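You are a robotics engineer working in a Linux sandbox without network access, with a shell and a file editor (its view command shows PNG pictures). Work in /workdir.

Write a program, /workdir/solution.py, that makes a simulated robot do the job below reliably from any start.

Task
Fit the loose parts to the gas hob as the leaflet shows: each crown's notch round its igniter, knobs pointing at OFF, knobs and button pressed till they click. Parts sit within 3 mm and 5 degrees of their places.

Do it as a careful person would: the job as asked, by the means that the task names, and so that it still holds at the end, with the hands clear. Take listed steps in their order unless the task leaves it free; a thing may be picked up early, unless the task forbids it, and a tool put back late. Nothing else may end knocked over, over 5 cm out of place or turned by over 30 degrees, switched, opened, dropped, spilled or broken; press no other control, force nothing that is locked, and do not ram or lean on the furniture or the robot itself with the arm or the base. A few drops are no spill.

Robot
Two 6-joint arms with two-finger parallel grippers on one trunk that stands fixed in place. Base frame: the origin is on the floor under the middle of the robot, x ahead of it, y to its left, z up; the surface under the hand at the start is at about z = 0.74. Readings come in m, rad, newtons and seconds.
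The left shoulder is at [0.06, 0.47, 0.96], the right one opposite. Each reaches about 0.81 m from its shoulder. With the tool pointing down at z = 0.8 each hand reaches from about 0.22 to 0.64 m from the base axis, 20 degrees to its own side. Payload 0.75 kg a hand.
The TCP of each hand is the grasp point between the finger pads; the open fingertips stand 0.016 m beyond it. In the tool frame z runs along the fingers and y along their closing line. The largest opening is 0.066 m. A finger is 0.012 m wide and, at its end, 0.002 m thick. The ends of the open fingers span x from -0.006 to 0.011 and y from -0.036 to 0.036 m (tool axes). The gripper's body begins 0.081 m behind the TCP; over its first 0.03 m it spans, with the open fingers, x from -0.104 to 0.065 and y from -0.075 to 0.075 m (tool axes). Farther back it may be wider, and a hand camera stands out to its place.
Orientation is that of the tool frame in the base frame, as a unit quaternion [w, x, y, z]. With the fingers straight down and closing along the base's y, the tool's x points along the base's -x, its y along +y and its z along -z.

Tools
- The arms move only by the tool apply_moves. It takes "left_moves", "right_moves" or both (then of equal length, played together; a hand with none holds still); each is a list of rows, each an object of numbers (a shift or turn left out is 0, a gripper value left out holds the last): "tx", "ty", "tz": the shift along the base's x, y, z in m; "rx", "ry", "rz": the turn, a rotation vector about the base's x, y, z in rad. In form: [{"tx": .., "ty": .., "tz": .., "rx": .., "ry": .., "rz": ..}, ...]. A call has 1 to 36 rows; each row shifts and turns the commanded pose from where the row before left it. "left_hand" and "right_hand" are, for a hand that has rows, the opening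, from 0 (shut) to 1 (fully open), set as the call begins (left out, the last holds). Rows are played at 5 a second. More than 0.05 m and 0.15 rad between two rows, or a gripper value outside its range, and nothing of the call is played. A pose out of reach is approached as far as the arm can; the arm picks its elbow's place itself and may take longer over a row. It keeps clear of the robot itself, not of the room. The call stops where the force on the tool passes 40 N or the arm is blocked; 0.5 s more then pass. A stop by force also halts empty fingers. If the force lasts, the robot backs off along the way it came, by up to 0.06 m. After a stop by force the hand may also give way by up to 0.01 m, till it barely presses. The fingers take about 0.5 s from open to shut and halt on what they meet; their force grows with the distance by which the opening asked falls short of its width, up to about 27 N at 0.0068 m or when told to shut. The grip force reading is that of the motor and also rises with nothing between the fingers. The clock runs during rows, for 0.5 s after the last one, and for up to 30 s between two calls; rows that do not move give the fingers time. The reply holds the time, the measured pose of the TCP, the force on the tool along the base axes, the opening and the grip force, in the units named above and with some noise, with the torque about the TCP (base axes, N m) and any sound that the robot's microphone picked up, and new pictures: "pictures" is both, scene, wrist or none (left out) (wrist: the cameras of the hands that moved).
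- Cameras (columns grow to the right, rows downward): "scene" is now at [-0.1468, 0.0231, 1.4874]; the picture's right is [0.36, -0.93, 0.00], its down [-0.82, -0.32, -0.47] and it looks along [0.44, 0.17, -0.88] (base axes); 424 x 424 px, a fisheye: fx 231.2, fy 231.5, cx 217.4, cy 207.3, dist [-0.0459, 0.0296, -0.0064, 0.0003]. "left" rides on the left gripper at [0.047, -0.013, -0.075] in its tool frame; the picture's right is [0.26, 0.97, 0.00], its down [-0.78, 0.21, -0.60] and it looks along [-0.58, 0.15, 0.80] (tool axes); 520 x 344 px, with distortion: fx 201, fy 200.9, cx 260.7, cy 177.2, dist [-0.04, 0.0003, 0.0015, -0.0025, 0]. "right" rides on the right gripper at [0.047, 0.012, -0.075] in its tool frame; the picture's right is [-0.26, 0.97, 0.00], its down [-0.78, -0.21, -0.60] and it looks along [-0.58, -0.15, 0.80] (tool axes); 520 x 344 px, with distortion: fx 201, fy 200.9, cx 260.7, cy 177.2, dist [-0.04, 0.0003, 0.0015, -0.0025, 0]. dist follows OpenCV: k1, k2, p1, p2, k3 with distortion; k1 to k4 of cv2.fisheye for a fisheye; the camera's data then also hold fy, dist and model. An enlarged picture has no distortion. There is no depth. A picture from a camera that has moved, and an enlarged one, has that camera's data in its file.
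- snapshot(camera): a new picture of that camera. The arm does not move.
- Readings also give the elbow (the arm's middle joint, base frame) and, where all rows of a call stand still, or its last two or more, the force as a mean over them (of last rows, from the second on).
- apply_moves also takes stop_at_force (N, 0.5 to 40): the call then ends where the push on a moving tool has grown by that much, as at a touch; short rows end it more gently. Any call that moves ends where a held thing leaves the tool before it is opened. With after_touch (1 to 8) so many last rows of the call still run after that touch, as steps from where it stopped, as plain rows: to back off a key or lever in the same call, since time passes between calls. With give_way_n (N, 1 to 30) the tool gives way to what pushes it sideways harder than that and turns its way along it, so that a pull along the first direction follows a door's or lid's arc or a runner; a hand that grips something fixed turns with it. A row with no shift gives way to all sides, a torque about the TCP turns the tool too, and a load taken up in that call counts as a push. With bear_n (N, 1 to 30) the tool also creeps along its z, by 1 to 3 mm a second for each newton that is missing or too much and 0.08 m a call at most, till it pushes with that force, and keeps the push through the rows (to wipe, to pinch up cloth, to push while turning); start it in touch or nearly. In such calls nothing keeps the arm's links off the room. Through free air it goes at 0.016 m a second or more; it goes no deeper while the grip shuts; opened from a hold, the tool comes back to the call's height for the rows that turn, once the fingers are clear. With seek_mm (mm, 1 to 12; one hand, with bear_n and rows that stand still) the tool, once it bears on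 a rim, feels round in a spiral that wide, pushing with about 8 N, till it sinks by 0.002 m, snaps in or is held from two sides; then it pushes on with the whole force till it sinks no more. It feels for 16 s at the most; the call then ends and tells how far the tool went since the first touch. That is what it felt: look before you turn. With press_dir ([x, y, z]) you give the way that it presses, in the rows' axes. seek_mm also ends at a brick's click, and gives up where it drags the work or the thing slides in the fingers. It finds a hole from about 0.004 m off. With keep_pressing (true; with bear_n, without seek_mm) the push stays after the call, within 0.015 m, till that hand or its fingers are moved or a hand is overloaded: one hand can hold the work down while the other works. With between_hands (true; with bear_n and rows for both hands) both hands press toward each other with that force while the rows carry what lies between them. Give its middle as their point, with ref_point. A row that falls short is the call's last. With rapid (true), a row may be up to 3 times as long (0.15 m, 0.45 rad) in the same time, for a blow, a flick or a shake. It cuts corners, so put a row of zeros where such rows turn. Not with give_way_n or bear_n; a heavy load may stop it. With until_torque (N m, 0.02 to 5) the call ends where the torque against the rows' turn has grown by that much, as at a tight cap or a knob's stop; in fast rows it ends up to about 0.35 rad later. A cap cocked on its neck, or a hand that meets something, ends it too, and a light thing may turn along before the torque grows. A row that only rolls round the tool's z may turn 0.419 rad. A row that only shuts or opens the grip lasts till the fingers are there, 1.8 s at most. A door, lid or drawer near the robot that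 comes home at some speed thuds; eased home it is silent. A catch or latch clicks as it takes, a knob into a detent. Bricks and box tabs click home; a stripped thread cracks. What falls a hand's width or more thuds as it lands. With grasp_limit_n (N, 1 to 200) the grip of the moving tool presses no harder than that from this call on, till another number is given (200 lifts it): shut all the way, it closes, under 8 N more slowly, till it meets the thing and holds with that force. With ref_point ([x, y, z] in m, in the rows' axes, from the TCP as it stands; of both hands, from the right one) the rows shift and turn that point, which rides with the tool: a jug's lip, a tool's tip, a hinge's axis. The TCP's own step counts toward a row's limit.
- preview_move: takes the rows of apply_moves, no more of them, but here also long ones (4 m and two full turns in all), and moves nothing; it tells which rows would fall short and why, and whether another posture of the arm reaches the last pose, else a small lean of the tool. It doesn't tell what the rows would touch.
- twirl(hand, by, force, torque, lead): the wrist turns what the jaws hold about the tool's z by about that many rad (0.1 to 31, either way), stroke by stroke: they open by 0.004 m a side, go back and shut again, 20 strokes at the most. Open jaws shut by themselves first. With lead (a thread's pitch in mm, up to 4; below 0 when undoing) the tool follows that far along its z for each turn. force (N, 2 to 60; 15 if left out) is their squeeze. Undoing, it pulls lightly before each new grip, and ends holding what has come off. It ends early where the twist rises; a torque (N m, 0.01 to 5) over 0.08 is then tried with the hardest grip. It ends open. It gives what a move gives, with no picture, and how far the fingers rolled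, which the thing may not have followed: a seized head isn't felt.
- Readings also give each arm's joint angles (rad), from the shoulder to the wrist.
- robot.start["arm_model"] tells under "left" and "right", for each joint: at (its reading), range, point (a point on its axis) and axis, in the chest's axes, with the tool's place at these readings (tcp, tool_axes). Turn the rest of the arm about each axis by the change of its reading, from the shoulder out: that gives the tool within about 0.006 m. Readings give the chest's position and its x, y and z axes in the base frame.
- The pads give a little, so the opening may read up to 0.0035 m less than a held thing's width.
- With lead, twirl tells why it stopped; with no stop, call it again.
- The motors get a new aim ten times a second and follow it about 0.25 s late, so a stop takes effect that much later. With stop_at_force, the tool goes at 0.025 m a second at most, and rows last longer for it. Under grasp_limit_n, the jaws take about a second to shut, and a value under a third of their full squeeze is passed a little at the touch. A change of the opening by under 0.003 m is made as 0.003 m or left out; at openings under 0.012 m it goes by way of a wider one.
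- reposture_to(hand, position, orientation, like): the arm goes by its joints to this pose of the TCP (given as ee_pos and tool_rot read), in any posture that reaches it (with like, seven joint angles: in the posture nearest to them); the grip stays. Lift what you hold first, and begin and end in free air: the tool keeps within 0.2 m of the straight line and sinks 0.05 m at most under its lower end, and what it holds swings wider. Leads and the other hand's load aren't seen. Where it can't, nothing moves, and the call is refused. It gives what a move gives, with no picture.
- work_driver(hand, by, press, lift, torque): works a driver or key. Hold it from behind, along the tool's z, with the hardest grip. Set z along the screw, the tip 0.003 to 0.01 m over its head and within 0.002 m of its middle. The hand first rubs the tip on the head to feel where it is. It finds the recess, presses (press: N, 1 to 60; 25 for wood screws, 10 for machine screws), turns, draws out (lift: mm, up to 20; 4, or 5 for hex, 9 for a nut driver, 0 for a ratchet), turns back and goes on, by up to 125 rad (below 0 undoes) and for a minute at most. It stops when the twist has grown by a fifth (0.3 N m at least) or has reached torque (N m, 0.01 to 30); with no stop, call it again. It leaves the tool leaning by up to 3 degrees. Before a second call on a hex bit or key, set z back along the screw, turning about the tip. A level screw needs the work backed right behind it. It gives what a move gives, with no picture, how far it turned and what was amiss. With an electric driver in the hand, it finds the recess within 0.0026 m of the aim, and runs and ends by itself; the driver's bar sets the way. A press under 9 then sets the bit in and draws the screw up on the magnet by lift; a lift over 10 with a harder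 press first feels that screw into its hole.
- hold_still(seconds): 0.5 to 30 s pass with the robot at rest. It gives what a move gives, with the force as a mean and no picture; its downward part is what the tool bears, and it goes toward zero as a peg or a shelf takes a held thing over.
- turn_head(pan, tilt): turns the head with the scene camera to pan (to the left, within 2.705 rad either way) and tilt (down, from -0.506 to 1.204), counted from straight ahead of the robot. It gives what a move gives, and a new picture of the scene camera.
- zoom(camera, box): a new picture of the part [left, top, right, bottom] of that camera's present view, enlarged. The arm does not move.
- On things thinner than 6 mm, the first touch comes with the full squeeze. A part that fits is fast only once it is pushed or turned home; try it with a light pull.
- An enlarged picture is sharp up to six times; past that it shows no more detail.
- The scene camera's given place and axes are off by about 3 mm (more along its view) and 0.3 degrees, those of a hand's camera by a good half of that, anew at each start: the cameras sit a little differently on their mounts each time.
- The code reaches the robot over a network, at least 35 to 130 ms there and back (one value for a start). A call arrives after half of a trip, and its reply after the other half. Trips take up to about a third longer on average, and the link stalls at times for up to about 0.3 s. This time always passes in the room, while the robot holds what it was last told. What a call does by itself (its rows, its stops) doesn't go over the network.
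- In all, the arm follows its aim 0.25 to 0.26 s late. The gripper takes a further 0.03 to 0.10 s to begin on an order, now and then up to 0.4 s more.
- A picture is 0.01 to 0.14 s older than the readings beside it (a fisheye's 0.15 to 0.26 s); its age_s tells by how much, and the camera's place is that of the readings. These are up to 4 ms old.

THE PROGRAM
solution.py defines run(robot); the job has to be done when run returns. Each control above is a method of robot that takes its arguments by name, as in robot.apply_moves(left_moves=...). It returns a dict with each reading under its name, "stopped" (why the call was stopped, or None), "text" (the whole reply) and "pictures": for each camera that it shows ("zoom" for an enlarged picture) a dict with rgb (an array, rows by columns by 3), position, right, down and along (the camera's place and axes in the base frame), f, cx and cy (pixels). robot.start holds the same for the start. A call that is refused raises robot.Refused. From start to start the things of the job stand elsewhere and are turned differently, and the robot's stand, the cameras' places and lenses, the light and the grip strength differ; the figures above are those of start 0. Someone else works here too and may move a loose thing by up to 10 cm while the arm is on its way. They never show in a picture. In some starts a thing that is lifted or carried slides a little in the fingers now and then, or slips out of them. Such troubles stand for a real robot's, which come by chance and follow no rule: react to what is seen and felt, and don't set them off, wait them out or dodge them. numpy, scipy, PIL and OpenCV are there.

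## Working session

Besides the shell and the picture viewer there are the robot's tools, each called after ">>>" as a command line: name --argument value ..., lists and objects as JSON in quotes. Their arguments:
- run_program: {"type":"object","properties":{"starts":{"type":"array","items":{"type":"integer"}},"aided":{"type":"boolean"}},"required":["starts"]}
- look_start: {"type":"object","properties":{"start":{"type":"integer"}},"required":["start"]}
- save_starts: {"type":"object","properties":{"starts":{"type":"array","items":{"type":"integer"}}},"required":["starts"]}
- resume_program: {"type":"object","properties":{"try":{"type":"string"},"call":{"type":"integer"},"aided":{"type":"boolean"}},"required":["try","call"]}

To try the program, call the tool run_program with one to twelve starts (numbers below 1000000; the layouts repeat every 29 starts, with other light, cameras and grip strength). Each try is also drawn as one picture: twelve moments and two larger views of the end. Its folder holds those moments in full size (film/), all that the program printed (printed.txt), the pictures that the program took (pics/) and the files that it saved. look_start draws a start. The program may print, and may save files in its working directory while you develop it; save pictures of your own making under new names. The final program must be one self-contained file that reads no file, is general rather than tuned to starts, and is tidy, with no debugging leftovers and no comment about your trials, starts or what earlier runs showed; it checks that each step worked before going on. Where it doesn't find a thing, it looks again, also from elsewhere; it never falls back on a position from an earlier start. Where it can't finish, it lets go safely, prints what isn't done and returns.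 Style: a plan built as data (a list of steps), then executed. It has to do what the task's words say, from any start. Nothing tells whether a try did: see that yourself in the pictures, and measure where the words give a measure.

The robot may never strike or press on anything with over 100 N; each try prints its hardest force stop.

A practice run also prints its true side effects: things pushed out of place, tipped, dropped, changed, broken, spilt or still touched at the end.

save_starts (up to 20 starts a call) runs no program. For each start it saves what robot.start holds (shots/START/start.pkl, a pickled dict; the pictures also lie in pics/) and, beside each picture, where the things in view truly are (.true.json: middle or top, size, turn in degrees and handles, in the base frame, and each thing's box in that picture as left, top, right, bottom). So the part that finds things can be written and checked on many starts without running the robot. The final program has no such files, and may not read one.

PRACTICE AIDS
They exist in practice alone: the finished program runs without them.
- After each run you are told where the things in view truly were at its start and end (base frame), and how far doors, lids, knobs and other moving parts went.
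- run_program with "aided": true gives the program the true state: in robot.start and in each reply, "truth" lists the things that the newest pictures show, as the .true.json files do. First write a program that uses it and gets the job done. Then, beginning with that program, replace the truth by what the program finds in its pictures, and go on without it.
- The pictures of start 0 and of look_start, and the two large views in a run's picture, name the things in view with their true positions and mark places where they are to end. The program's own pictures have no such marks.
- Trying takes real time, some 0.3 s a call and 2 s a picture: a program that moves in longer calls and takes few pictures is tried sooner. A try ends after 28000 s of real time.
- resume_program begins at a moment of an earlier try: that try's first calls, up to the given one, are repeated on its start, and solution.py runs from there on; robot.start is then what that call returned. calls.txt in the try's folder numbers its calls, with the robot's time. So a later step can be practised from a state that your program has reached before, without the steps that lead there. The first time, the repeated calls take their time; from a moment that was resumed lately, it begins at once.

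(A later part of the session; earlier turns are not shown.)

```bash
cd /workdir; ls; ls src dev; wc -l src/*
```

```text
dev
pics
runs
shots
solution.py
src
src_bak1
start0
tools
view
dev:
base0.py
bundle.py
e1.py
e2.py
e3.py
e4.py
e5.py
e6.py
e7.py
e8.py
errdata.pkl
held.py
hobfit.pkl
hook.py
ins.py
kin0.py
lib.py
mk.sh
rec.py
t1.py
t10.py
t11.py
t12.py
t13.py
t14.py
t15.py
t16.py
t17.py
t18.py
t19.py
t2.py
t20.py
t21.py
t22.py
t23.py
t3.py
t4.py
t5.py
t6.py
t7.py
t8.py
t9.py
v0.py
vf.py
x1.py

src:
a_head.py
b_picture.py
c_edges.py
d_gripper.py
e_arm.py
f_hob.py
g_parts.py
h_arm.py
i_room.py
j_job.py
  130 src/a_head.py
   77 src/b_picture.py
  233 src/c_edges.py
   61 src/d_gripper.py
   54 src/e_arm.py
   67 src/f_hob.py
  211 src/g_parts.py
  266 src/h_arm.py
  196 src/i_room.py
  361 src/j_job.py
 1656 total
```

```bash
cd /workdir; cat src/a_head.py src/b_picture.py src/c_edges.py
```

```text
"""Fits the loose parts of a gas hob in the order of its leaflet.

Every part and the hob itself are known as edge models. The head camera finds
them roughly; the hand cameras fit the models closely, which also tells how
far each hand truly lies from its readings. The job is a list of steps (see
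PLAN); each step is done, checked in a picture and repeated if need be.
"""
import itertools
import re
from dataclasses import dataclass, field
from functools import cached_property

import cv2
import numpy as np
from scipy import ndimage
from scipy.spatial.transform import Rotation

MM = 0.001
DEG = np.pi / 180
UP = np.array([0.0, 0.0, 1.0])


class Trouble(Exception):
    """Something didn't go as planned; the step is taken up again from what can be seen."""


# ------------------------------------------------------------------ poses

def turn(vector):
    return Rotation.from_rotvec(vector).as_matrix()


def turn_of(matrix):
    return Rotation.from_matrix(matrix).as_rotvec()


def about_x(angle):
    return turn([angle, 0, 0])


def about_y(angle):
    return turn([0, angle, 0])


def about_z(angle):
    return turn([0, 0, angle])


def mm(*values):
    return np.array(values, float) * MM


def pose(position=(0, 0, 0), rotation=np.eye(3)):
    matrix = np.eye(4)
    matrix[:3, :3] = rotation
    matrix[:3, 3] = position
    return matrix


def inverse(a):
    return pose(-a[:3, :3].T @ a[:3, 3], a[:3, :3].T)


def carry(a, points):
    """The points, given in the frame a, in the frame that a is given in."""
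    return np.asarray(points) @ a[:3, :3].T + a[:3, 3]


def shifted(a, shift):
    return pose(a[:3, 3] + shift, a[:3, :3])


def turned(a, angle):
    """The pose a, turned about its own z."""
    return a @ pose(rotation=about_z(angle))


def nudged(a, twist):
    """The pose a, shifted and turned about its own origin in the outer axes."""
    return pose(a[:3, 3] + twist[:3], turn(twist[3:]) @ a[:3, :3])


def gap(a, b):
    """The twist with which nudged() takes a to b."""
    return np.r_[b[:3, 3] - a[:3, 3], turn_of(b[:3, :3] @ a[:3, :3].T)]


def wrap(angle, period=2 * np.pi):
    return (angle + period / 2) % period - period / 2


def heading(a):
    return np.arctan2(a[1, 0] - a[0, 1], a[0, 0] + a[1, 1])


def upright(a, height):
    return pose([*a[:2, 3], height], about_z(heading(a)))


def lean(a):
    return np.arccos(np.clip(a[2, 2], -1, 1))


def norm(vector):
    return np.linalg.norm(vector, axis=-1)


def unit(vector):
    return vector / (norm(vector)[..., None] + 1e-12)


def both_axes(rotation):
    """Takes twists from the axes of a frame to those that its rotation is given in."""
    return np.kron(np.eye(2), rotation)


def lever(arm):
    """Takes a twist about one point to the same motion about a point that far from it."""
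    matrix = np.eye(6)
    matrix[:3, 3:] = np.cross(np.eye(3), arm).T
    return matrix


def spread(shift, tilt, yaw=None, rise=None):
    """A covariance of twists from the sizes of its parts."""
    sizes = [shift, shift, shift if rise is None else rise,
             tilt, tilt, tilt if yaw is None else yaw]
    return np.diag(np.square(sizes))


# --------------------------------------------------------------- pictures

class Picture:
    """A picture with its lens and the place of its camera as reported."""

    def __init__(self, data):
        self.rgb = np.asarray(data["rgb"])
        self.size = np.array(self.rgb.shape[1::-1])
        self.focal = np.array([data["f"], data.get("fy", data["f"])])
        self.centre = np.array([data["cx"], data["cy"]])
        self.lens = data.get("model")
        self.dist = np.asarray(data.get("dist", ()), float)
        u, _, v = np.linalg.svd(np.c_[data["right"], data["down"], data["along"]])
        self.camera = pose(data["position"], u @ v)
        self.hidden = np.zeros(self.rgb.shape[:2], bool)
        self._blurred = {}

    def pixels(self, points):
        """Where points, given in the camera's frame, show."""
        flat = points[..., :2] / np.maximum(points[..., 2:], 1e-3)
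        r2 = np.sum(flat ** 2, axis=-1, keepdims=True)
        if self.lens == "fisheye":
            radius = np.sqrt(r2) + 1e-12
            angle = np.arctan(radius)
            flat = flat * angle / radius * np.polyval([*self.dist[::-1], 1], angle ** 2)
        elif self.lens:
            k1, k2, p1, p2, k3 = self.dist
            r2 = np.minimum(r2, 4.0)
            flat = (flat * np.polyval([k3, k2, k1, 1], r2) + r2 * [p2, p1]
                    + 2 * flat * (flat @ [p2, p1])[..., None])
        return self.centre + self.focal * flat

    def shows(self, pixels, margin=2):
        inside = np.all((pixels >= margin) & (pixels <= self.size - 1 - margin), axis=-1)
        column, row = np.moveaxis(np.clip(np.rint(pixels), 0, self.size - 1).astype(int), -1, 0)
        return inside & ~self.hidden[row, column]

    def locate(self, points):
        """Where points of the room show."""
        return self.pixels(carry(inverse(self.camera), points))

    def expect(self, place, doubt):
        """A place of the room and the doubt about it, in the camera's frame."""
        axes = both_axes(self.camera[:3, :3].T)
        return inverse(self.camera) @ place, axes @ doubt @ axes.T

    def frame(self, points, margin):
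        """The box of the picture that holds these points of the room, or None."""
        pixels = self.locate(points)
        low = np.maximum(pixels.min(axis=0) - margin, 0)
        high = np.minimum(pixels.max(axis=0) + margin, self.size)
        return [int(v) for v in (*low, *high)] if np.all(high - low > 20) else None

    def cover(self, blocks, place):
        """Marks as hidden the convex blocks that stand at this place in the camera's frame."""
        mask = np.zeros(self.hidden.shape, np.uint8)
        for block in blocks:
            pixels = np.clip(self.pixels(carry(place, block)), -5000, 5000)
            cv2.fillConvexPoly(mask, cv2.convexHull(np.int32(np.rint(pixels))), 1)
        width = 2 * int(1.5 + self.focal[0] / 200) + 1
        self.hidden = self.hidden | (cv2.dilate(mask, np.ones((width, width), np.uint8)) > 0)

    def blurred(self, sigma):
        """Log brightness and two colour differences, smoothed."""
        if sigma not in self._blurred:
            light = np.log(cv2.GaussianBlur(self.rgb.astype(np.float32), (0, 0), sigma) + 25)
            mix = np.float32([[0.3, 0.5, 0.2], [0.7, 0, -0.7], [0.4, -0.8, 0.4]])
            self._blurred[sigma] = light @ mix.T
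        return self._blurred[sigma]

    def sample(self, pixels, sigma=0.8):
        """blurred() at a two-dimensional array of pixels."""
        where = np.float32(pixels)
        return cv2.remap(self.blurred(sigma), where[..., 0], where[..., 1],
                         cv2.INTER_LINEAR, borderMode=cv2.BORDER_REPLICATE)


# ------------------------------------------------------------ edge models

DARK, LIGHT, ANY = 1, -1, 0
NEAR, FAR = (1, 0), (-1, 0)       # the half of a circle that shows


def drum(radius, bottom, top):
    """The corners of a block that holds an upright cylinder."""
    angles = np.arange(16) * np.pi / 8
    return np.array([[radius * np.cos(a), radius * np.sin(a), z] for z in (bottom, top) for a in angles]) * MM


def box(x, y, z, count=2):
    return np.array(list(itertools.product(*(np.linspace(*span, count) for span in (x, y, z))))) * MM


class Shape:
    """Edges that can be seen, and the solids that can hide them.

    Each edge point has a tangent and an outward direction; its shade tells
    whether the inner side is the darker one, the lighter one, or either.
    """

    def __init__(self):
        self.rows = np.zeros((0, 14))
        self.solids = []

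    def _add(self, points, tangents, outward, shade, weight, facing):
        count = len(points)
        columns = [points, tangents, outward, facing, [shade], [weight]]
        block = np.hstack([np.broadcast_to(c, (count, np.shape(c)[-1])) for c in columns])
        self.rows = np.vstack([self.rows, block])

    def circle(self, centre, radius, shade=ANY, weight=1.0, facing=(0, 0), arc=(0, 2 * np.pi), step=3 * MM):
        """A level circle; it shows only where the direction facing (outward, upward) is turned to the camera."""
        count = max(16, int((arc[1] - arc[0]) * radius / step))
        angles = arc[0] + (np.arange(count) + 0.5) * (arc[1] - arc[0]) / count
        outward = np.c_[np.cos(angles), np.sin(angles), 0 * angles]
        facing = facing[0] * outward + facing[1] * UP
        self._add(centre + radius * outward, np.cross(UP, outward), outward, shade, weight, facing)

    def line(self, start, end, outward, shade=ANY, weight=1.0, facing=(0, 0, 0), step=3 * MM):
        start, end = np.asarray(start, float), np.asarray(end, float)
        count = max(3, int(norm(end - start) / step))
        along = (np.arange(count)[:, None] + 0.5) / count
        self._add(start + along * (end - start), unit(end - start), outward, shade, weight, facing)

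    def ring(self, centre, height, outer, inner=0.0, outer_top=None):
        """A solid of revolution that stands on centre."""
        self.solids.append(np.r_[centre, height, outer, outer if outer_top is None else outer_top, inner])

    def include(self, other, place, edges=True):
        """Adds another shape that stands upright at this place."""
        if edges:
            rows = other.rows.copy()
            rows[:, :3] = carry(place, rows[:, :3])
            for k in (3, 6, 9):
                rows[:, k:k + 3] = rows[:, k:k + 3] @ place[:3, :3].T
            self.rows = np.vstack([self.rows, rows])
        self.solids += [np.r_[carry(place, s[:3]), s[3:]] for s in other.solids]

    def hides(self, points, eye, margin=-0.3 * MM):
        """Which points lie behind a solid, seen from the eye."""
        hidden = np.zeros(len(points), bool)
        rays = eye - points
        rise = np.where(np.abs(rays[:, 2]) < 1e-6, 1e-6, rays[:, 2])
        for x, y, z, height, outer, outer_top, inner in self.solids:
            level = np.linspace(-margin, height + margin, 7)[:, None]
            share = (z + level - points[:, 2]) / rise
            radius = norm(points[:, :2] + share[..., None] * rays[:, :2] - [x, y])
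            limit = outer + (outer_top - outer) * level / height + margin
            inside = (radius < limit) & (radius > (inner - margin if inner else -1))
            hidden |= np.any(inside & (share > 0) & (share < 1), axis=0)
        return hidden

    def seen_from(self, eye):
        rows = self.rows
        rows = rows[np.sum(rows[:, 9:12] * (eye - rows[:, :3]), axis=1) >= 0]
        return rows[~self.hides(rows[:, :3], eye)]


@dataclass
class Fit:
    """A shape's pose in a camera's frame, and how well the picture bears it out."""
    place: np.ndarray
    covariance: np.ndarray
    matched: float
    count: float


def project_edges(picture, rows, place):
    """Pixels and outward picture normals of the edge points."""
    points = carry(place, rows[:, :3])
    pixels = picture.pixels(points)
    tangents = picture.pixels(points + 1e-4 * rows[:, 3:6] @ place[:3, :3].T) - pixels
    outward = picture.pixels(points + 1e-4 * rows[:, 6:9] @ place[:3, :3].T) - pixels
    normals = unit(np.c_[tangents[:, 1], -tangents[:, 0]])
    normals *= np.where(np.sum(normals * outward, axis=1) < 0, -1, 1)[:, None]
    return points, pixels, normals


def visible_edges(picture, shape, place):
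    rows = shape.seen_from(inverse(place)[:3, 3])
    points = carry(place, rows[:, :3])
    return rows[(points[:, 2] > 0.02) & picture.shows(picture.pixels(points))]


def contrast(change, shade):
    """How much a change of colour across an edge looks like that edge."""
    whole = norm(change)
    return np.where(shade == ANY, whole, np.where(change[..., 0] * shade > 0, whole, 0))


def find_edges(picture, pixels, normals, shade, reach):
    """The offset along each normal of the best edge within reach, and its strength."""
    sigma = 0.8 if reach < 5 else 1.3
    step = 0.5 if reach < 5 else 1.0
    offsets = np.arange(-np.ceil(reach / step) - 2, np.ceil(reach / step) + 3) * step
    tangents = np.c_[-normals[:, 1], normals[:, 0]]
    across = pixels[:, None] + offsets[:, None] * normals[:, None]
    profile = sum(picture.sample(across + k * tangents[:, None], sigma) for k in (-1.5, 0, 1.5)) / 3
    strength = contrast((profile[:, 2:] - profile[:, :-2]) * sigma / step, shade[:, None])
    left, middle, right = strength[:, :-2], strength[:, 1:-1], strength[:, 2:]
    offsets = offsets[2:-2]
    peaks = (middle >= left) & (middle > right) & picture.shows(across[:, 2:-2], 1)
    merit = np.where(peaks, np.sqrt(middle) * np.exp(-0.5 * (offsets / reach) ** 2), 0)
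    best = np.arange(len(pixels)), np.argmax(merit, axis=1)
    bend = np.minimum(left[best] - 2 * middle[best] + right[best], -1e-9)
    fine = np.clip(0.5 * (left[best] - right[best]) / bend, -0.5, 0.5)
    return offsets[best[1]] + fine * step, np.where(merit[best] > 0, middle[best], 0)


def edge_equations(picture, shape, place, reach):
    """Per edge point: how a twist of the place moves it, its miss, and its weight."""
    rows = visible_edges(picture, shape, place)
    if len(rows) == 0:
        return np.zeros((0, 6)), np.zeros(0), np.zeros(0), np.zeros(0)
    points, pixels, normals = project_edges(picture, rows, place)
    miss, strength = find_edges(picture, pixels, normals, rows[:, 12], reach)
    slope = np.stack([np.sum((picture.pixels(points + 1e-5 * axis) - pixels) * normals, axis=1) / 1e-5
                      for axis in np.eye(3)], axis=1)
    jacobian = np.c_[slope, np.cross(points - place[:3, 3], slope)]
    return jacobian, miss, np.clip((strength - 0.015) / 0.05, 0, 1) * rows[:, 13], rows[:, 13]


def refine(pictures, shape, place, expected, covariance, reaches):
    """Pulls the shape onto the edges of pictures that one camera took from one place."""
    stiffness = np.linalg.inv(covariance)
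    for reach in reaches:
        parts = [edge_equations(picture, shape, place, reach) for picture in pictures]
        jacobian, miss, weight, worth = (np.concatenate(p) for p in zip(*parts))
        offset, twist = gap(expected, place), np.zeros(6)
        for scale in (reach / 2, reach / 3, reach / 4):
            trust = weight / (1 + ((miss - jacobian @ twist) / scale) ** 2) ** 2 / (3 * scale) ** 2
            information = stiffness + jacobian.T @ (trust[:, None] * jacobian)
            twist = np.linalg.solve(information, jacobian.T @ (trust * miss) - stiffness @ offset)
        place = nudged(place, twist)
    count = np.sum(weight * np.exp(-0.5 * ((miss - jacobian @ twist) / 0.8) ** 2))
    return Fit(place, np.linalg.inv(information), count / max(worth.sum(), 1e-9), count)


def promising_places(picture, shape, expected, covariance, keep, tries=1500):
    """The best of many places drawn round the expected one, judged on blurred edges."""
    rows = visible_edges(picture, shape, expected)
    if len(rows) < 8:
        return []
    rows = rows[np.linspace(0, len(rows) - 1, min(len(rows), 200)).astype(int)]
    points, _, normals = project_edges(picture, rows, expected)
    arms = points - expected[:3, 3]
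    draws = np.random.default_rng(0).standard_normal((tries, 6)) * 1.2
    twists = draws @ np.linalg.cholesky(covariance).T
    turns = Rotation.from_rotvec(twists[:, 3:]).as_matrix()
    pixels = picture.pixels(arms @ turns.transpose(0, 2, 1) + expected[:3, 3] + twists[:, None, :3])
    width = float(np.clip(np.rint(np.median(np.std(pixels, axis=0)) / 6), 1, 4))
    change = (picture.sample(pixels + width * normals, width)
              - picture.sample(pixels - width * normals, width))
    merit = np.tanh(contrast(change, rows[:, 12]) / 0.2) * picture.shows(pixels) @ rows[:, 13]
    chosen = []
    for k in np.argsort(-merit)[:100]:
        if all(np.mean(norm(pixels[k] - pixels[j])) > 3 * width for j in chosen):
            chosen.append(k)
    return [nudged(expected, twists[k]) for k in chosen[:keep]]


def merit_of(fit, expected, covariance):
    offset = gap(expected, fit.place)
    return fit.count - 0.5 * offset @ np.linalg.solve(covariance, offset)


def fit_shape(pictures, shape, expected, covariance, keep=4, start=None):
    """The best fit near the expected place; the search is made in the first picture."""
    def best(starts, reaches):
        fits = [refine(pictures[:1], shape, s, expected, covariance, reaches) for s in starts]
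        return max(fits, key=lambda fit: merit_of(fit, expected, covariance)).place

    starts = [expected if start is None else start]
    starts += promising_places(pictures[0], shape, expected, covariance, keep) if keep else []
    place = best(starts, (10, 7, 5, 3, 2))
    # A chamfer has two edges side by side, so the right ones may lie a little nearer or farther.
    place = best([shifted(place, place[:3, 3] * share) for share in (0, -0.04, -0.02, 0.02, 0.04)], (3, 2, 2))
    return refine(pictures, shape, place, expected, covariance, (4, 3, 2, 2, 1.5, 1.5))


def search(picture, shape, level, centre, reach, yaws, cell):
    """Upright places round centre where the shape's edges at this level show: (score, place), best first."""
    rows = shape.rows[np.abs(shape.rows[:, 2] - level) < 5 * MM]
    extent = int(norm(rows[:, :2]).max() / cell) + 2
    steps = np.arange(-int(reach / cell) - extent, int(reach / cell) + extent + 1) * cell
    plane = centre + np.stack(np.broadcast_arrays(steps[:, None], steps, level), axis=-1)
    pixels = picture.locate(plane)
    footprint = np.median(norm(np.diff(pixels, axis=0)))
    view = picture.sample(pixels, max(0.8, round(0.5 * footprint)))
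    along_x, along_y = np.gradient(cv2.GaussianBlur(view, (0, 0), 0.7), axis=(0, 1))
    slope = (along_x + 1j * along_y) ** 2
    direction = slope.sum(axis=2) / (np.abs(slope).sum(axis=2) + 0.025 ** 2)
    direction *= picture.shows(pixels) & ((plane - picture.camera[:3, 3]) @ picture.camera[:3, 2] > 0.02)
    scores = []
    for yaw in yaws:
        spots = (rows[:, 0] + 1j * rows[:, 1]) * np.exp(1j * yaw) / cell + extent * (1 + 1j)
        normals = (rows[:, 4] - 1j * rows[:, 3]) * np.exp(1j * yaw)
        kernel = np.zeros((2 * extent + 1,) * 2, complex)
        np.add.at(kernel, (np.rint(spots.real).astype(int), np.rint(spots.imag).astype(int)),
                  rows[:, 13] * normals ** 2 / rows[:, 13].sum())
        score = sum(cv2.filter2D(np.float32(part(direction)), -1, np.float32(part(kernel)))
                    for part in (np.real, np.imag))
        scores.append(score[extent:-extent, extent:-extent])
    best, which = np.max(scores, axis=0), np.argmax(scores, axis=0)
    peaks = np.argwhere((best == ndimage.maximum_filter(best, 9)) & (best > 0.1))
    found = [(best[i, j], pose(centre + [steps[i + extent], steps[j + extent], 0], about_z(yaws[which[i, j]])))
             for i, j in peaks]
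    return sorted(found, key=lambda item: -item[0])
```

```bash
cd /workdir; cat src/d_gripper.py src/e_arm.py src/f_hob.py src/g_parts.py
```

```text
# ---------------------------------------------------------------- gripper

WIDEST = 0.066
DOWN = np.diag([-1.0, 1.0, -1.0])
PAD = mm(3.5, 0, 8)       # the point between the finger pads that is put on a part's hold
TIP = mm(3.8, 0, 15.4)    # the middle of the shut fingers' end
TILTS = np.array([-30, -20, -10, 0, 8, 16, 24, 32, 40, 47]) * DEG
# Corners of one finger in the tool frame, with y counted from its tip's inner face.
TIP_FRONT = np.array([8.6, -0.1, 15.4]) * MM
TIP_BACK = np.array([-1.0, -0.1, 15.4]) * MM
TIP_OUTER = np.array([8.6, 2.3, 15.4]) * MM
SPINE = np.array([14.5, 15.0, -14.0]) * MM
HEEL = np.array([-18.6, 4.7, -34.0]) * MM
FINGER_BLOCKS = [
    np.array([TIP_FRONT, TIP_BACK, TIP_OUTER, [-0.001, 0.0023, 0.0154], [0.021, 0.005, -0.044],
              [0.021, 0.028, -0.044], [-0.027, 0.0055, -0.054], [-0.027, 0.028, -0.054]]),
    np.array([[x, y, z] for x, z in [(20, -37), (28, -42), (31, -50), (28, -58), (-27, -54), (-27, -62)]
              for y in (5.5, 29)]) * MM,
    np.array([[x, y, z] for x in (-22, 22) for y in (3, 31) for z in (-56, -74)]) * MM,
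]


def tool_rotation(yaw, tilt=0.0):
    """Fingers down, leaning by tilt toward the direction yaw and closing across it."""
    return about_z(yaw) @ about_y(-tilt) @ DOWN


def on_finger(points, side, opening):
    return (np.asarray(points) + [0, opening / 2, 0]) * [1, side, 1]


def finger_shape(opening):
    shape = Shape()
    for side in (1, -1):
        front, back, outer, spine, heel = on_finger(
            [TIP_FRONT, TIP_BACK, TIP_OUTER, SPINE, HEEL], side, opening)
        shape.line(0.9 * front + 0.1 * back, 0.1 * front + 0.9 * back, [0, -side, 1], DARK, step=MM)
        shape.line(0.95 * outer + 0.05 * spine, spine, [1, 0, 1], DARK, step=1.5 * MM)
        shape.line(0.97 * back + 0.03 * heel, heel, [0, -side, 0], DARK, step=2 * MM)
    return shape


def finger_blocks(opening):
    return [on_finger(block, side, opening) for side in (1, -1) for block in FINGER_BLOCKS]


def hand_points(opening):
    """Points that outline the hand in the tool frame, and the grade of clearance that each needs."""
    finger = []
    for z in (15.4, 11, 6, 0, -7, -15, -24, -34, -45, -57, -68):
        back = 15.4 - z
        across = (-32, 32) if z < -40 else (-2 - 0.37 * back, 9 + 0.22 * back)
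        finger.append(box(across, (0, min(2.3 + 0.43 * back, 30)), (z, z), 4)[::4])
    fingers = [on_finger(np.vstack(finger), side, opening) for side in (1, -1)]
    body = [box((-22, 22), (-75, 0), (-70, -95), 4), box((-22, 22), (0, 75), (-70, -95), 4),
            box((35, 66), (-25, 25), (-69, -91), 4), box((-115, -40), (-24, 24), (-88, -135), 4),
            box((-38, 38), (-38, 38), (-95, -230), 4)]
    points = np.vstack(fingers + body)
    return points, np.digitize(-points[:, 2], mm(5, 40))


# ------------------------------------------------------------- kinematics

TURNING = [0, 1, 3, 4, 5, 6]


class Kinematics:
    """A six-joint arm with a spherical wrist, from the robot's own description."""

    def __init__(self, model, chest):
        self.limits = np.array(model["range"])[TURNING]
        self.axes = unit(np.array(model["axis"], float)[TURNING])
        self.points = np.array(model["point"])[TURNING] + chest
        self.tool = pose(np.array(model["tcp"]) + chest,
                         Rotation.from_matrix(np.array(model["tool_axes"]).T).as_matrix())
        self.tool, self.axes, self.points = self._chain(-np.array(model["at"])[TURNING])
        self.signs = np.sign(self.axes.sum(axis=1))
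        self.shoulder = self.points[1]
        self.upper = (self.points[2] - self.shoulder)[[0, 2]]
        self.forearm = self.points[4, 2] - self.points[2, 2]
        self.hand = self.tool[2, 3] - self.points[4, 2]

    def _chain(self, joints):
        frame, axes, points = np.eye(4), [], []
        for axis, point, rotation in zip(self.axes, self.points, turn(self.axes * joints[:, None])):
            axes.append(frame[:3, :3] @ axis)
            points.append(carry(frame, point))
            frame = frame @ pose(point - rotation @ point, rotation)
        return frame @ self.tool, np.array(axes), np.array(points)

    def forward(self, joints):
        """The tool's pose and its Jacobian."""
        tool, axes, points = self._chain(joints)
        return tool, np.c_[np.cross(axes, tool[:3, 3] - points), axes].T

    def solve(self, tools):
        """Elbow-up joints for tool poses, and how much reach is left (below 0: too far)."""
        rotations = tools[..., :3, :3] @ self.tool[:3, :3].T
        wrist = tools[..., :3, 3] - self.hand * rotations[..., 2] - self.shoulder
        waist = np.arctan2(wrist[..., 1], wrist[..., 0])
        upper, span = norm(self.upper), norm(wrist)
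        cosine = (span ** 2 - upper ** 2 - self.forearm ** 2) / (2 * upper * self.forearm)
        bend = np.arccos(np.clip(cosine, -1, 1))
        slope = (np.arctan2(norm(wrist[..., :2]), wrist[..., 2])
                 - np.arctan2(self.forearm * np.sin(bend), upper + self.forearm * np.cos(bend)))
        offset = np.arctan2(*self.upper)
        forearm = Rotation.from_euler("ZY", np.stack([waist, slope + bend], axis=-1)).as_matrix()
        m = np.swapaxes(forearm, -1, -2) @ rotations
        joints = np.stack([waist, slope - offset, bend + offset,
                           np.arctan2(m[..., 1, 2], m[..., 0, 2]),
                           np.arccos(np.clip(m[..., 2, 2], -1, 1)),
                           np.arctan2(m[..., 2, 1], -m[..., 2, 0])], axis=-1)
        return joints * self.signs, upper + self.forearm - span


# ---------------------------------------------------------------- the hob
# Its frame lies in the middle of the plate's top, with x toward the back.

TABLE = 0.74
HOB_HEIGHT = 43 * MM
HOB_HALF = np.array([184.6, 239.6]) * MM
BASE_HEIGHT = 7.4 * MM
SOCKET_SPAN = 49.5 * MM


@dataclass(frozen=True, eq=False)
class Burner:
    name: str
    size: str
    centre: np.ndarray
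    outer: float
    bore: float
    igniter: float


BURNERS = [
    Burner("front", "small", mm(-88, 60, 0), *mm(32.6, 13.8, 26)),
    Burner("rear left", "medium", mm(88, 145, 0), *mm(39.5, 20.7, 33)),
    Burner("rear right", "medium", mm(88, -135, 0), *mm(39.5, 20.7, 33)),
]
SPINDLES = {"right": mm(-138, -195, 0), "middle": mm(-138, -140, 0), "left": mm(-138, -85, 0)}
SPARK_STEM = mm(-55, -195, 0)


def hob_shape():
    shape = Shape()
    for burner in BURNERS:
        centre = burner.centre
        shape.circle(centre + mm(0, 0, 6.9), burner.outer, ANY, 0.5, facing=FAR)
        shape.circle(centre + mm(0, 0, 5.4), burner.bore, DARK, facing=NEAR, step=2 * MM)
        shape.circle(centre + mm(0, 0, -0.7), burner.bore + 0.2 * MM, DARK, step=2 * MM)
        shape.ring(centre, BASE_HEIGHT, burner.outer, burner.bore)
        shape.ring(centre + [-burner.igniter, 0, BASE_HEIGHT], *mm(16, 3))
        for side in itertools.product((1, -1), (1, -1), (0,)):
            socket = centre + SOCKET_SPAN * np.array(side)
            shape.circle(socket + mm(0, 0, 3.2), 9.3 * MM, DARK, facing=FAR)
            shape.circle(socket, 9.15 * MM, DARK, facing=NEAR)
    for centre in [*SPINDLES.values(), SPARK_STEM]:
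        shape.circle(centre + mm(0, 0, 2.2), 10.8 * MM, DARK, facing=FAR, step=2 * MM)
        shape.circle(centre, 10.95 * MM, DARK, facing=NEAR, step=2 * MM)
        shape.ring(centre, *mm(20, 4))
    for centre in SPINDLES.values():
        shape.circle(centre + mm(24, 0, 0), 2 * MM, DARK, 0.5)
    corners = np.c_[HOB_HALF * [[1, 1], [-1, 1], [-1, -1], [1, -1]], np.full(4, -1.8 * MM)]
    for start, end in zip(corners, np.roll(corners, -1, axis=0)):
        outward = unit(np.cross(end - start, UP))
        shape.line(start, end, outward, ANY, 0.5, facing=-outward, step=8 * MM)
    return shape


def hob_posts():
    """What stands up from the plate: x, y, radius and height."""
    posts = [np.r_[centre[:2], mm(4, 15)] for centre in [*SPINDLES.values(), SPARK_STEM]]
    for burner in BURNERS:
        posts.append(np.r_[burner.centre[:2], burner.outer, BASE_HEIGHT])
        posts.append(np.r_[burner.centre[:2] - [burner.igniter, 0], mm(4, 25)])
    return posts


HOB_SHAPE = hob_shape()


# -------------------------------------------------------------- the parts
# A part's frame lies in the middle of its foot; x points to its notch, its pointer or one of its bars.


class Kind:
    """What is known of a kind of part. Lengths are given in mm."""

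    period = 0.0          # the turn after which it looks the same; 0 for a round part
    clear_mark = 0.4      # how clearly its mark has to show to be trusted
    least_mark = 1.0      # and how much of it
    clicks = False

    def __init__(self, name, radius, height, level, width, hold):
        self.name = name
        self.radius, self.height, self.level, self.width, self.hold = mm(radius, height, level, width, hold)
        self.approach, self.release = np.minimum(self.width + mm(20, 12), WIDEST)
        # The outline is the same all round. The mark tells the turn; gaps are edges that the mark leaves out.
        self.outline, self.mark, self.gaps, self.trim = Shape(), Shape(), Shape(), Shape()
        self.blocks = [drum(radius, 0, height)]
        self.posts = [np.r_[0, 0, self.radius, self.height]]

    @cached_property
    def shape(self):
        shape = Shape()
        for edges in (self.outline, self.mark, self.trim):
            shape.include(edges, np.eye(4))
        return shape

    @cached_property
    def grasps(self):
        """Tool poses in the part's frame, by their turn about the part and by their tilt."""
        tools = [pose(hold - rotation @ PAD, rotation) for hold, rotation in self.holds()]
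        return np.array([[pose(rotation=about_z(yaw)) @ tool for tool in tools] for yaw in self.turns()])

    def holds(self):
        return [(self.hold * UP, tool_rotation(0, tilt)) for tilt in TILTS]

    def turns(self):
        return np.arange(24) * 15 * DEG

    def stands_out(self, picture, place):
        """The colour of the part's top less that of what lies round it."""
        colours = []
        for radius in (0.6 * self.radius / MM, 1.2 * self.radius / MM + 4):
            pixels = picture.pixels(carry(place, drum(radius, self.height / MM, self.height / MM)))
            seen = picture.sample(pixels[None])[0][picture.shows(pixels)]
            colours.append(np.median(seen, axis=0) if len(seen) else np.zeros(3))
        return colours[0] - colours[1]

    def looks_right(self, picture, fit, marked):
        """Whether a fit at a place where nothing was known shows such a part."""
        return fit.matched > 0.5 and marked


class Crown(Kind):
    period = 2 * np.pi
    NOTCH = 11.1 * DEG

    def __init__(self, size, body):
        super().__init__(f"{size} crown", body + 7.5, 23, 22.5, 2 * body, 21.5)
        for radius, z, weight, facing in [(body - 1, 23, 1, (0, 0)), (body - 0.3, 22.4, 0.5, (1, 0.3)),
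                                          (body - 11.1, 23, 1, (0, 0)), (body - 12.3, 21.7, 0.5, (-1, 0.3)),
                                          (body + 7.5, 9.1, 1, (0, 0)), (body + 7.5, 7.1, 0.3, (1, -0.3))]:
            self.outline.circle(mm(0, 0, z), radius * MM, ANY, weight, facing, step=2 * MM)
        self.outline.ring(mm(0, 0, 7), *mm(15, body - 0.5, body - 12.5))
        self.gaps.circle(mm(0, 0, 9.1), self.radius, ANY, 0.3, arc=(-0.7 * self.NOTCH, 0.7 * self.NOTCH))
        port, wall = Shape(), (1, 0, -0.3)
        for side, z in ((1, 21.9), (-1, 17.1)):
            axes = about_z(side * self.NOTCH)
            self.mark.line(axes @ mm(body + 1, 0, 11.5), axes @ mm(body + 6.5, 0, 9.4), -side * axes[:, 1], step=0.7 * MM)
            port.line(mm(body, 0.9 * side, 17.6), mm(body, 0.9 * side, 21.4), [0, side, 0], DARK, 0.5, wall)
            port.line(mm(body, -0.6, z), mm(body, 0.6, z), side * UP, DARK, 0.2, wall)
        for angle in np.arange(24) * 15 * DEG:
            self.trim.include(port, pose(rotation=about_z(angle)))
        self.blocks = [drum(body + 7.5, 7, 9), drum(body, 7, 23), drum(body - 9, 0, 7)]
        self.posts = [mm(0, 0, body + 7.5, 10), mm(0, 0, body, 23)]

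    def looks_right(self, picture, fit, marked):
        return fit.matched > 0.55


class Cap(Kind):
    def __init__(self, size, radius):
        super().__init__(f"{size} cap", radius, 12, 10, 2 * radius, 10.5)
        self.outline.circle(mm(0, 0, 12), self.radius - 3 * MM, ANY, 0.6, step=2 * MM)
        self.outline.circle(mm(0, 0, 10), self.radius, facing=(1, 1.2), step=2 * MM)
        self.outline.circle(mm(0, 0, 6), self.radius, ANY, 0.5, NEAR, step=2 * MM)
        self.blocks = [drum(radius, 6, 12), drum(radius - 15, 0, 6)]

    def looks_right(self, picture, fit, marked):
        brighter, warmer, _ = self.stands_out(picture, fit.place)
        return fit.matched > 0.5 and (brighter < -0.3 or (brighter < 0 and warmer < -0.1))


class Support(Kind):
    period = np.pi / 2
    least_mark = 0.25

    def __init__(self):
        super().__init__("pan support", 74.5, 46, 13, 6, 43.5)
        for radius, shade, top, bottom in ((71.5, DARK, FAR, NEAR), (65.7, LIGHT, NEAR, FAR)):
            self.outline.circle(mm(0, 0, 16.1), radius * MM, shade, facing=top)
            self.outline.circle(mm(0, 0, 9.4), radius * MM, shade, facing=bottom)
        bar = Shape()
        for start, end, outward in [((24, 2.7), (68, 2.7), (0, 1, 0)), ((24, -2.7), (68, -2.7), (0, -1, 0)),
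                                    ((22, -1.5), (22, 1.5), (-1, 0, 0))]:
            bar.line(mm(*start, 45.5), mm(*end, 45.5), outward, DARK, facing=-np.array(outward), step=2 * MM)
            bar.line(mm(*start, 37.3), mm(*end, 37.3), outward, DARK, facing=outward, step=2 * MM)
        self.blocks, self.posts = [], []
        for angle in self.turns():
            place = pose(rotation=about_z(angle))
            self.mark.include(bar, place)
            self.blocks += [carry(place, box((22, 74), (-3, 3), (37, 46))), carry(place, box((63, 74), (-4, 4), (0, 46)))]
            self.posts += [np.r_[about_z(angle)[:2, 0] * r, mm(4, 46)] for r in mm(*range(25, 75, 5))]
        for angle in np.arange(16) * np.pi / 8:
            self.blocks.append(box((64.5, 71.5), (-14, 14), (9, 16)) @ about_z(angle).T)
        self.posts += [np.r_[about_z(angle)[:2, 0] * 68.5 * MM, mm(4, 16)] for angle in np.arange(72) * 5 * DEG]

    def holds(self):
        return [([along, 0, self.hold], tool_rotation(yaw, tilt))
                for along in mm(30, 54) for yaw in (0, np.pi) for tilt in TILTS]

    def turns(self):
        return np.arange(4) * np.pi / 2


class Knob(Kind):
    period = 2 * np.pi
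    clear_mark = 0.7
    clicks = True

    def __init__(self):
        super().__init__("knob", 18, 24, 22.9, 36, 12)
        for radius, z, weight, facing in [(15, 24, 0.7, (0, 0)), (16.5, 22.9, 1, (1, 1)),
                                          (18, 12.6, 0.4, (1, 0.15)), (18, 0, 0.7, NEAR)]:
            self.outline.circle(mm(0, 0, z), radius * MM, ANY, weight, facing, step=1.5 * MM)
        for side in (1, -1):
            self.mark.line(mm(4.5, side * 1.63, 24.5), mm(13.5, side * 1.63, 24.5), [0, side, 0], LIGHT, step=0.7 * MM)
        self.mark.line(mm(2.9, -1, 24.5), mm(2.9, 1, 24.5), [-1, 0, 0], LIGHT)
        self.blocks = [np.vstack([drum(18, 0, 13), drum(16.5, 24, 24)])]


class Button(Kind):
    clicks = True

    def __init__(self):
        super().__init__("spark button", 9, 16, 15, 18, 12)
        for radius, z, weight, facing in [(8, 16, 0.7, (0, 0)), (9, 14.9, 1, (1, 1)), (9, 0, 1, NEAR)]:
            self.outline.circle(mm(0, 0, z), radius * MM, ANY, weight, facing, step=MM)

    def looks_right(self, picture, fit, marked):
        return fit.matched > 0.3 and self.stands_out(picture, fit.place)[2] > 0.12


CROWNS = {"small": Crown("small", 22), "medium": Crown("medium", 29)}
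CAPS = {"small": Cap("small", 24), "medium": Cap("medium", 31)}
SUPPORT, KNOB, BUTTON = Support(), Knob(), Button()


@dataclass(eq=False)
class Part:
    kind: Kind
    place: np.ndarray
    turn_known: bool
    step: object = None       # the step that it is meant for


def marked_turn(picture, kind, place):
    """The part at this place in the camera's frame, turned to where its mark shows best; and how clearly."""
    eye = inverse(place)[:3, 3]
    marks = np.vstack([kind.mark.rows, kind.gaps.rows])
    weights = np.r_[kind.mark.rows[:, 13], -kind.gaps.rows[:, 13]]
    yaws = np.arange(-kind.period / 2, kind.period / 2, 1.5 * DEG)
    turns = turn(yaws[:, None] * UP).transpose(0, 2, 1)
    points, outward, facing = (marks[:, k:k + 3] @ turns for k in (0, 6, 9))
    inner, outer = (picture.pixels(carry(place, points + step * outward)) for step in mm(-1.3, 1.3))
    seen = (picture.shows(inner) & picture.shows(outer) & (np.sum(facing * (eye - points), axis=-1) >= 0)
            & ~kind.outline.hides(points.reshape(-1, 3), eye, 1.0 * MM).reshape(points.shape[:2]))
    clear = np.tanh(contrast(picture.sample(outer) - picture.sample(inner), marks[:, 12]) / 0.2)
    scores = (clear * seen) @ weights / np.maximum(seen @ (1.0 * (weights > 0)), kind.least_mark * np.sum(weights > 0))
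    best = np.argmax(ndimage.uniform_filter1d(scores, 3, mode="wrap"))
    return turned(place, yaws[best]), scores[best]


def fit_part(picture, kind, expected, covariance, keep=0, turn_known=False):
    """A part's fit, and whether it bears out the turn; if it doesn't, the part keeps the expected one."""
    fit = fit_shape([picture], kind.shape if turn_known else kind.outline, expected, covariance, keep)
    if not kind.period:
        return fit, True
    place, mark = marked_turn(picture, kind, fit.place)
    if mark < kind.clear_mark:
        return fit, False
    expected = turned(expected, heading(inverse(expected) @ place))
    fits = [refine([picture], kind.shape, turned(place, angle), expected, covariance, (5, 3, 2, 1.5))
            for angle in (0, -2.5 * DEG, 2.5 * DEG)]
    return max(fits, key=lambda fit: fit.count), True


def spot(picture, kind, centre, reach, doubt, keep=0):
    """What looks like a part of this kind round centre, at its level: (how well it matches, the part)."""
    sightings = []
    for score, place in search(picture, kind.outline, kind.level, centre, reach, [0.0], max(1.2 * MM, kind.radius / 35))[:8]:
        expected, covariance = picture.expect(place, doubt)
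        whole = len(kind.outline.seen_from(inverse(expected)[:3, 3]))
        if score > 0.3 and len(visible_edges(picture, kind.outline, expected)) > 0.6 * whole:
            fit, marked = fit_part(picture, kind, expected, covariance, keep)
            if kind.looks_right(picture, fit, marked):
                sightings.append((fit.matched, Part(kind, picture.camera @ fit.place, not kind.period)))
    return sightings
```

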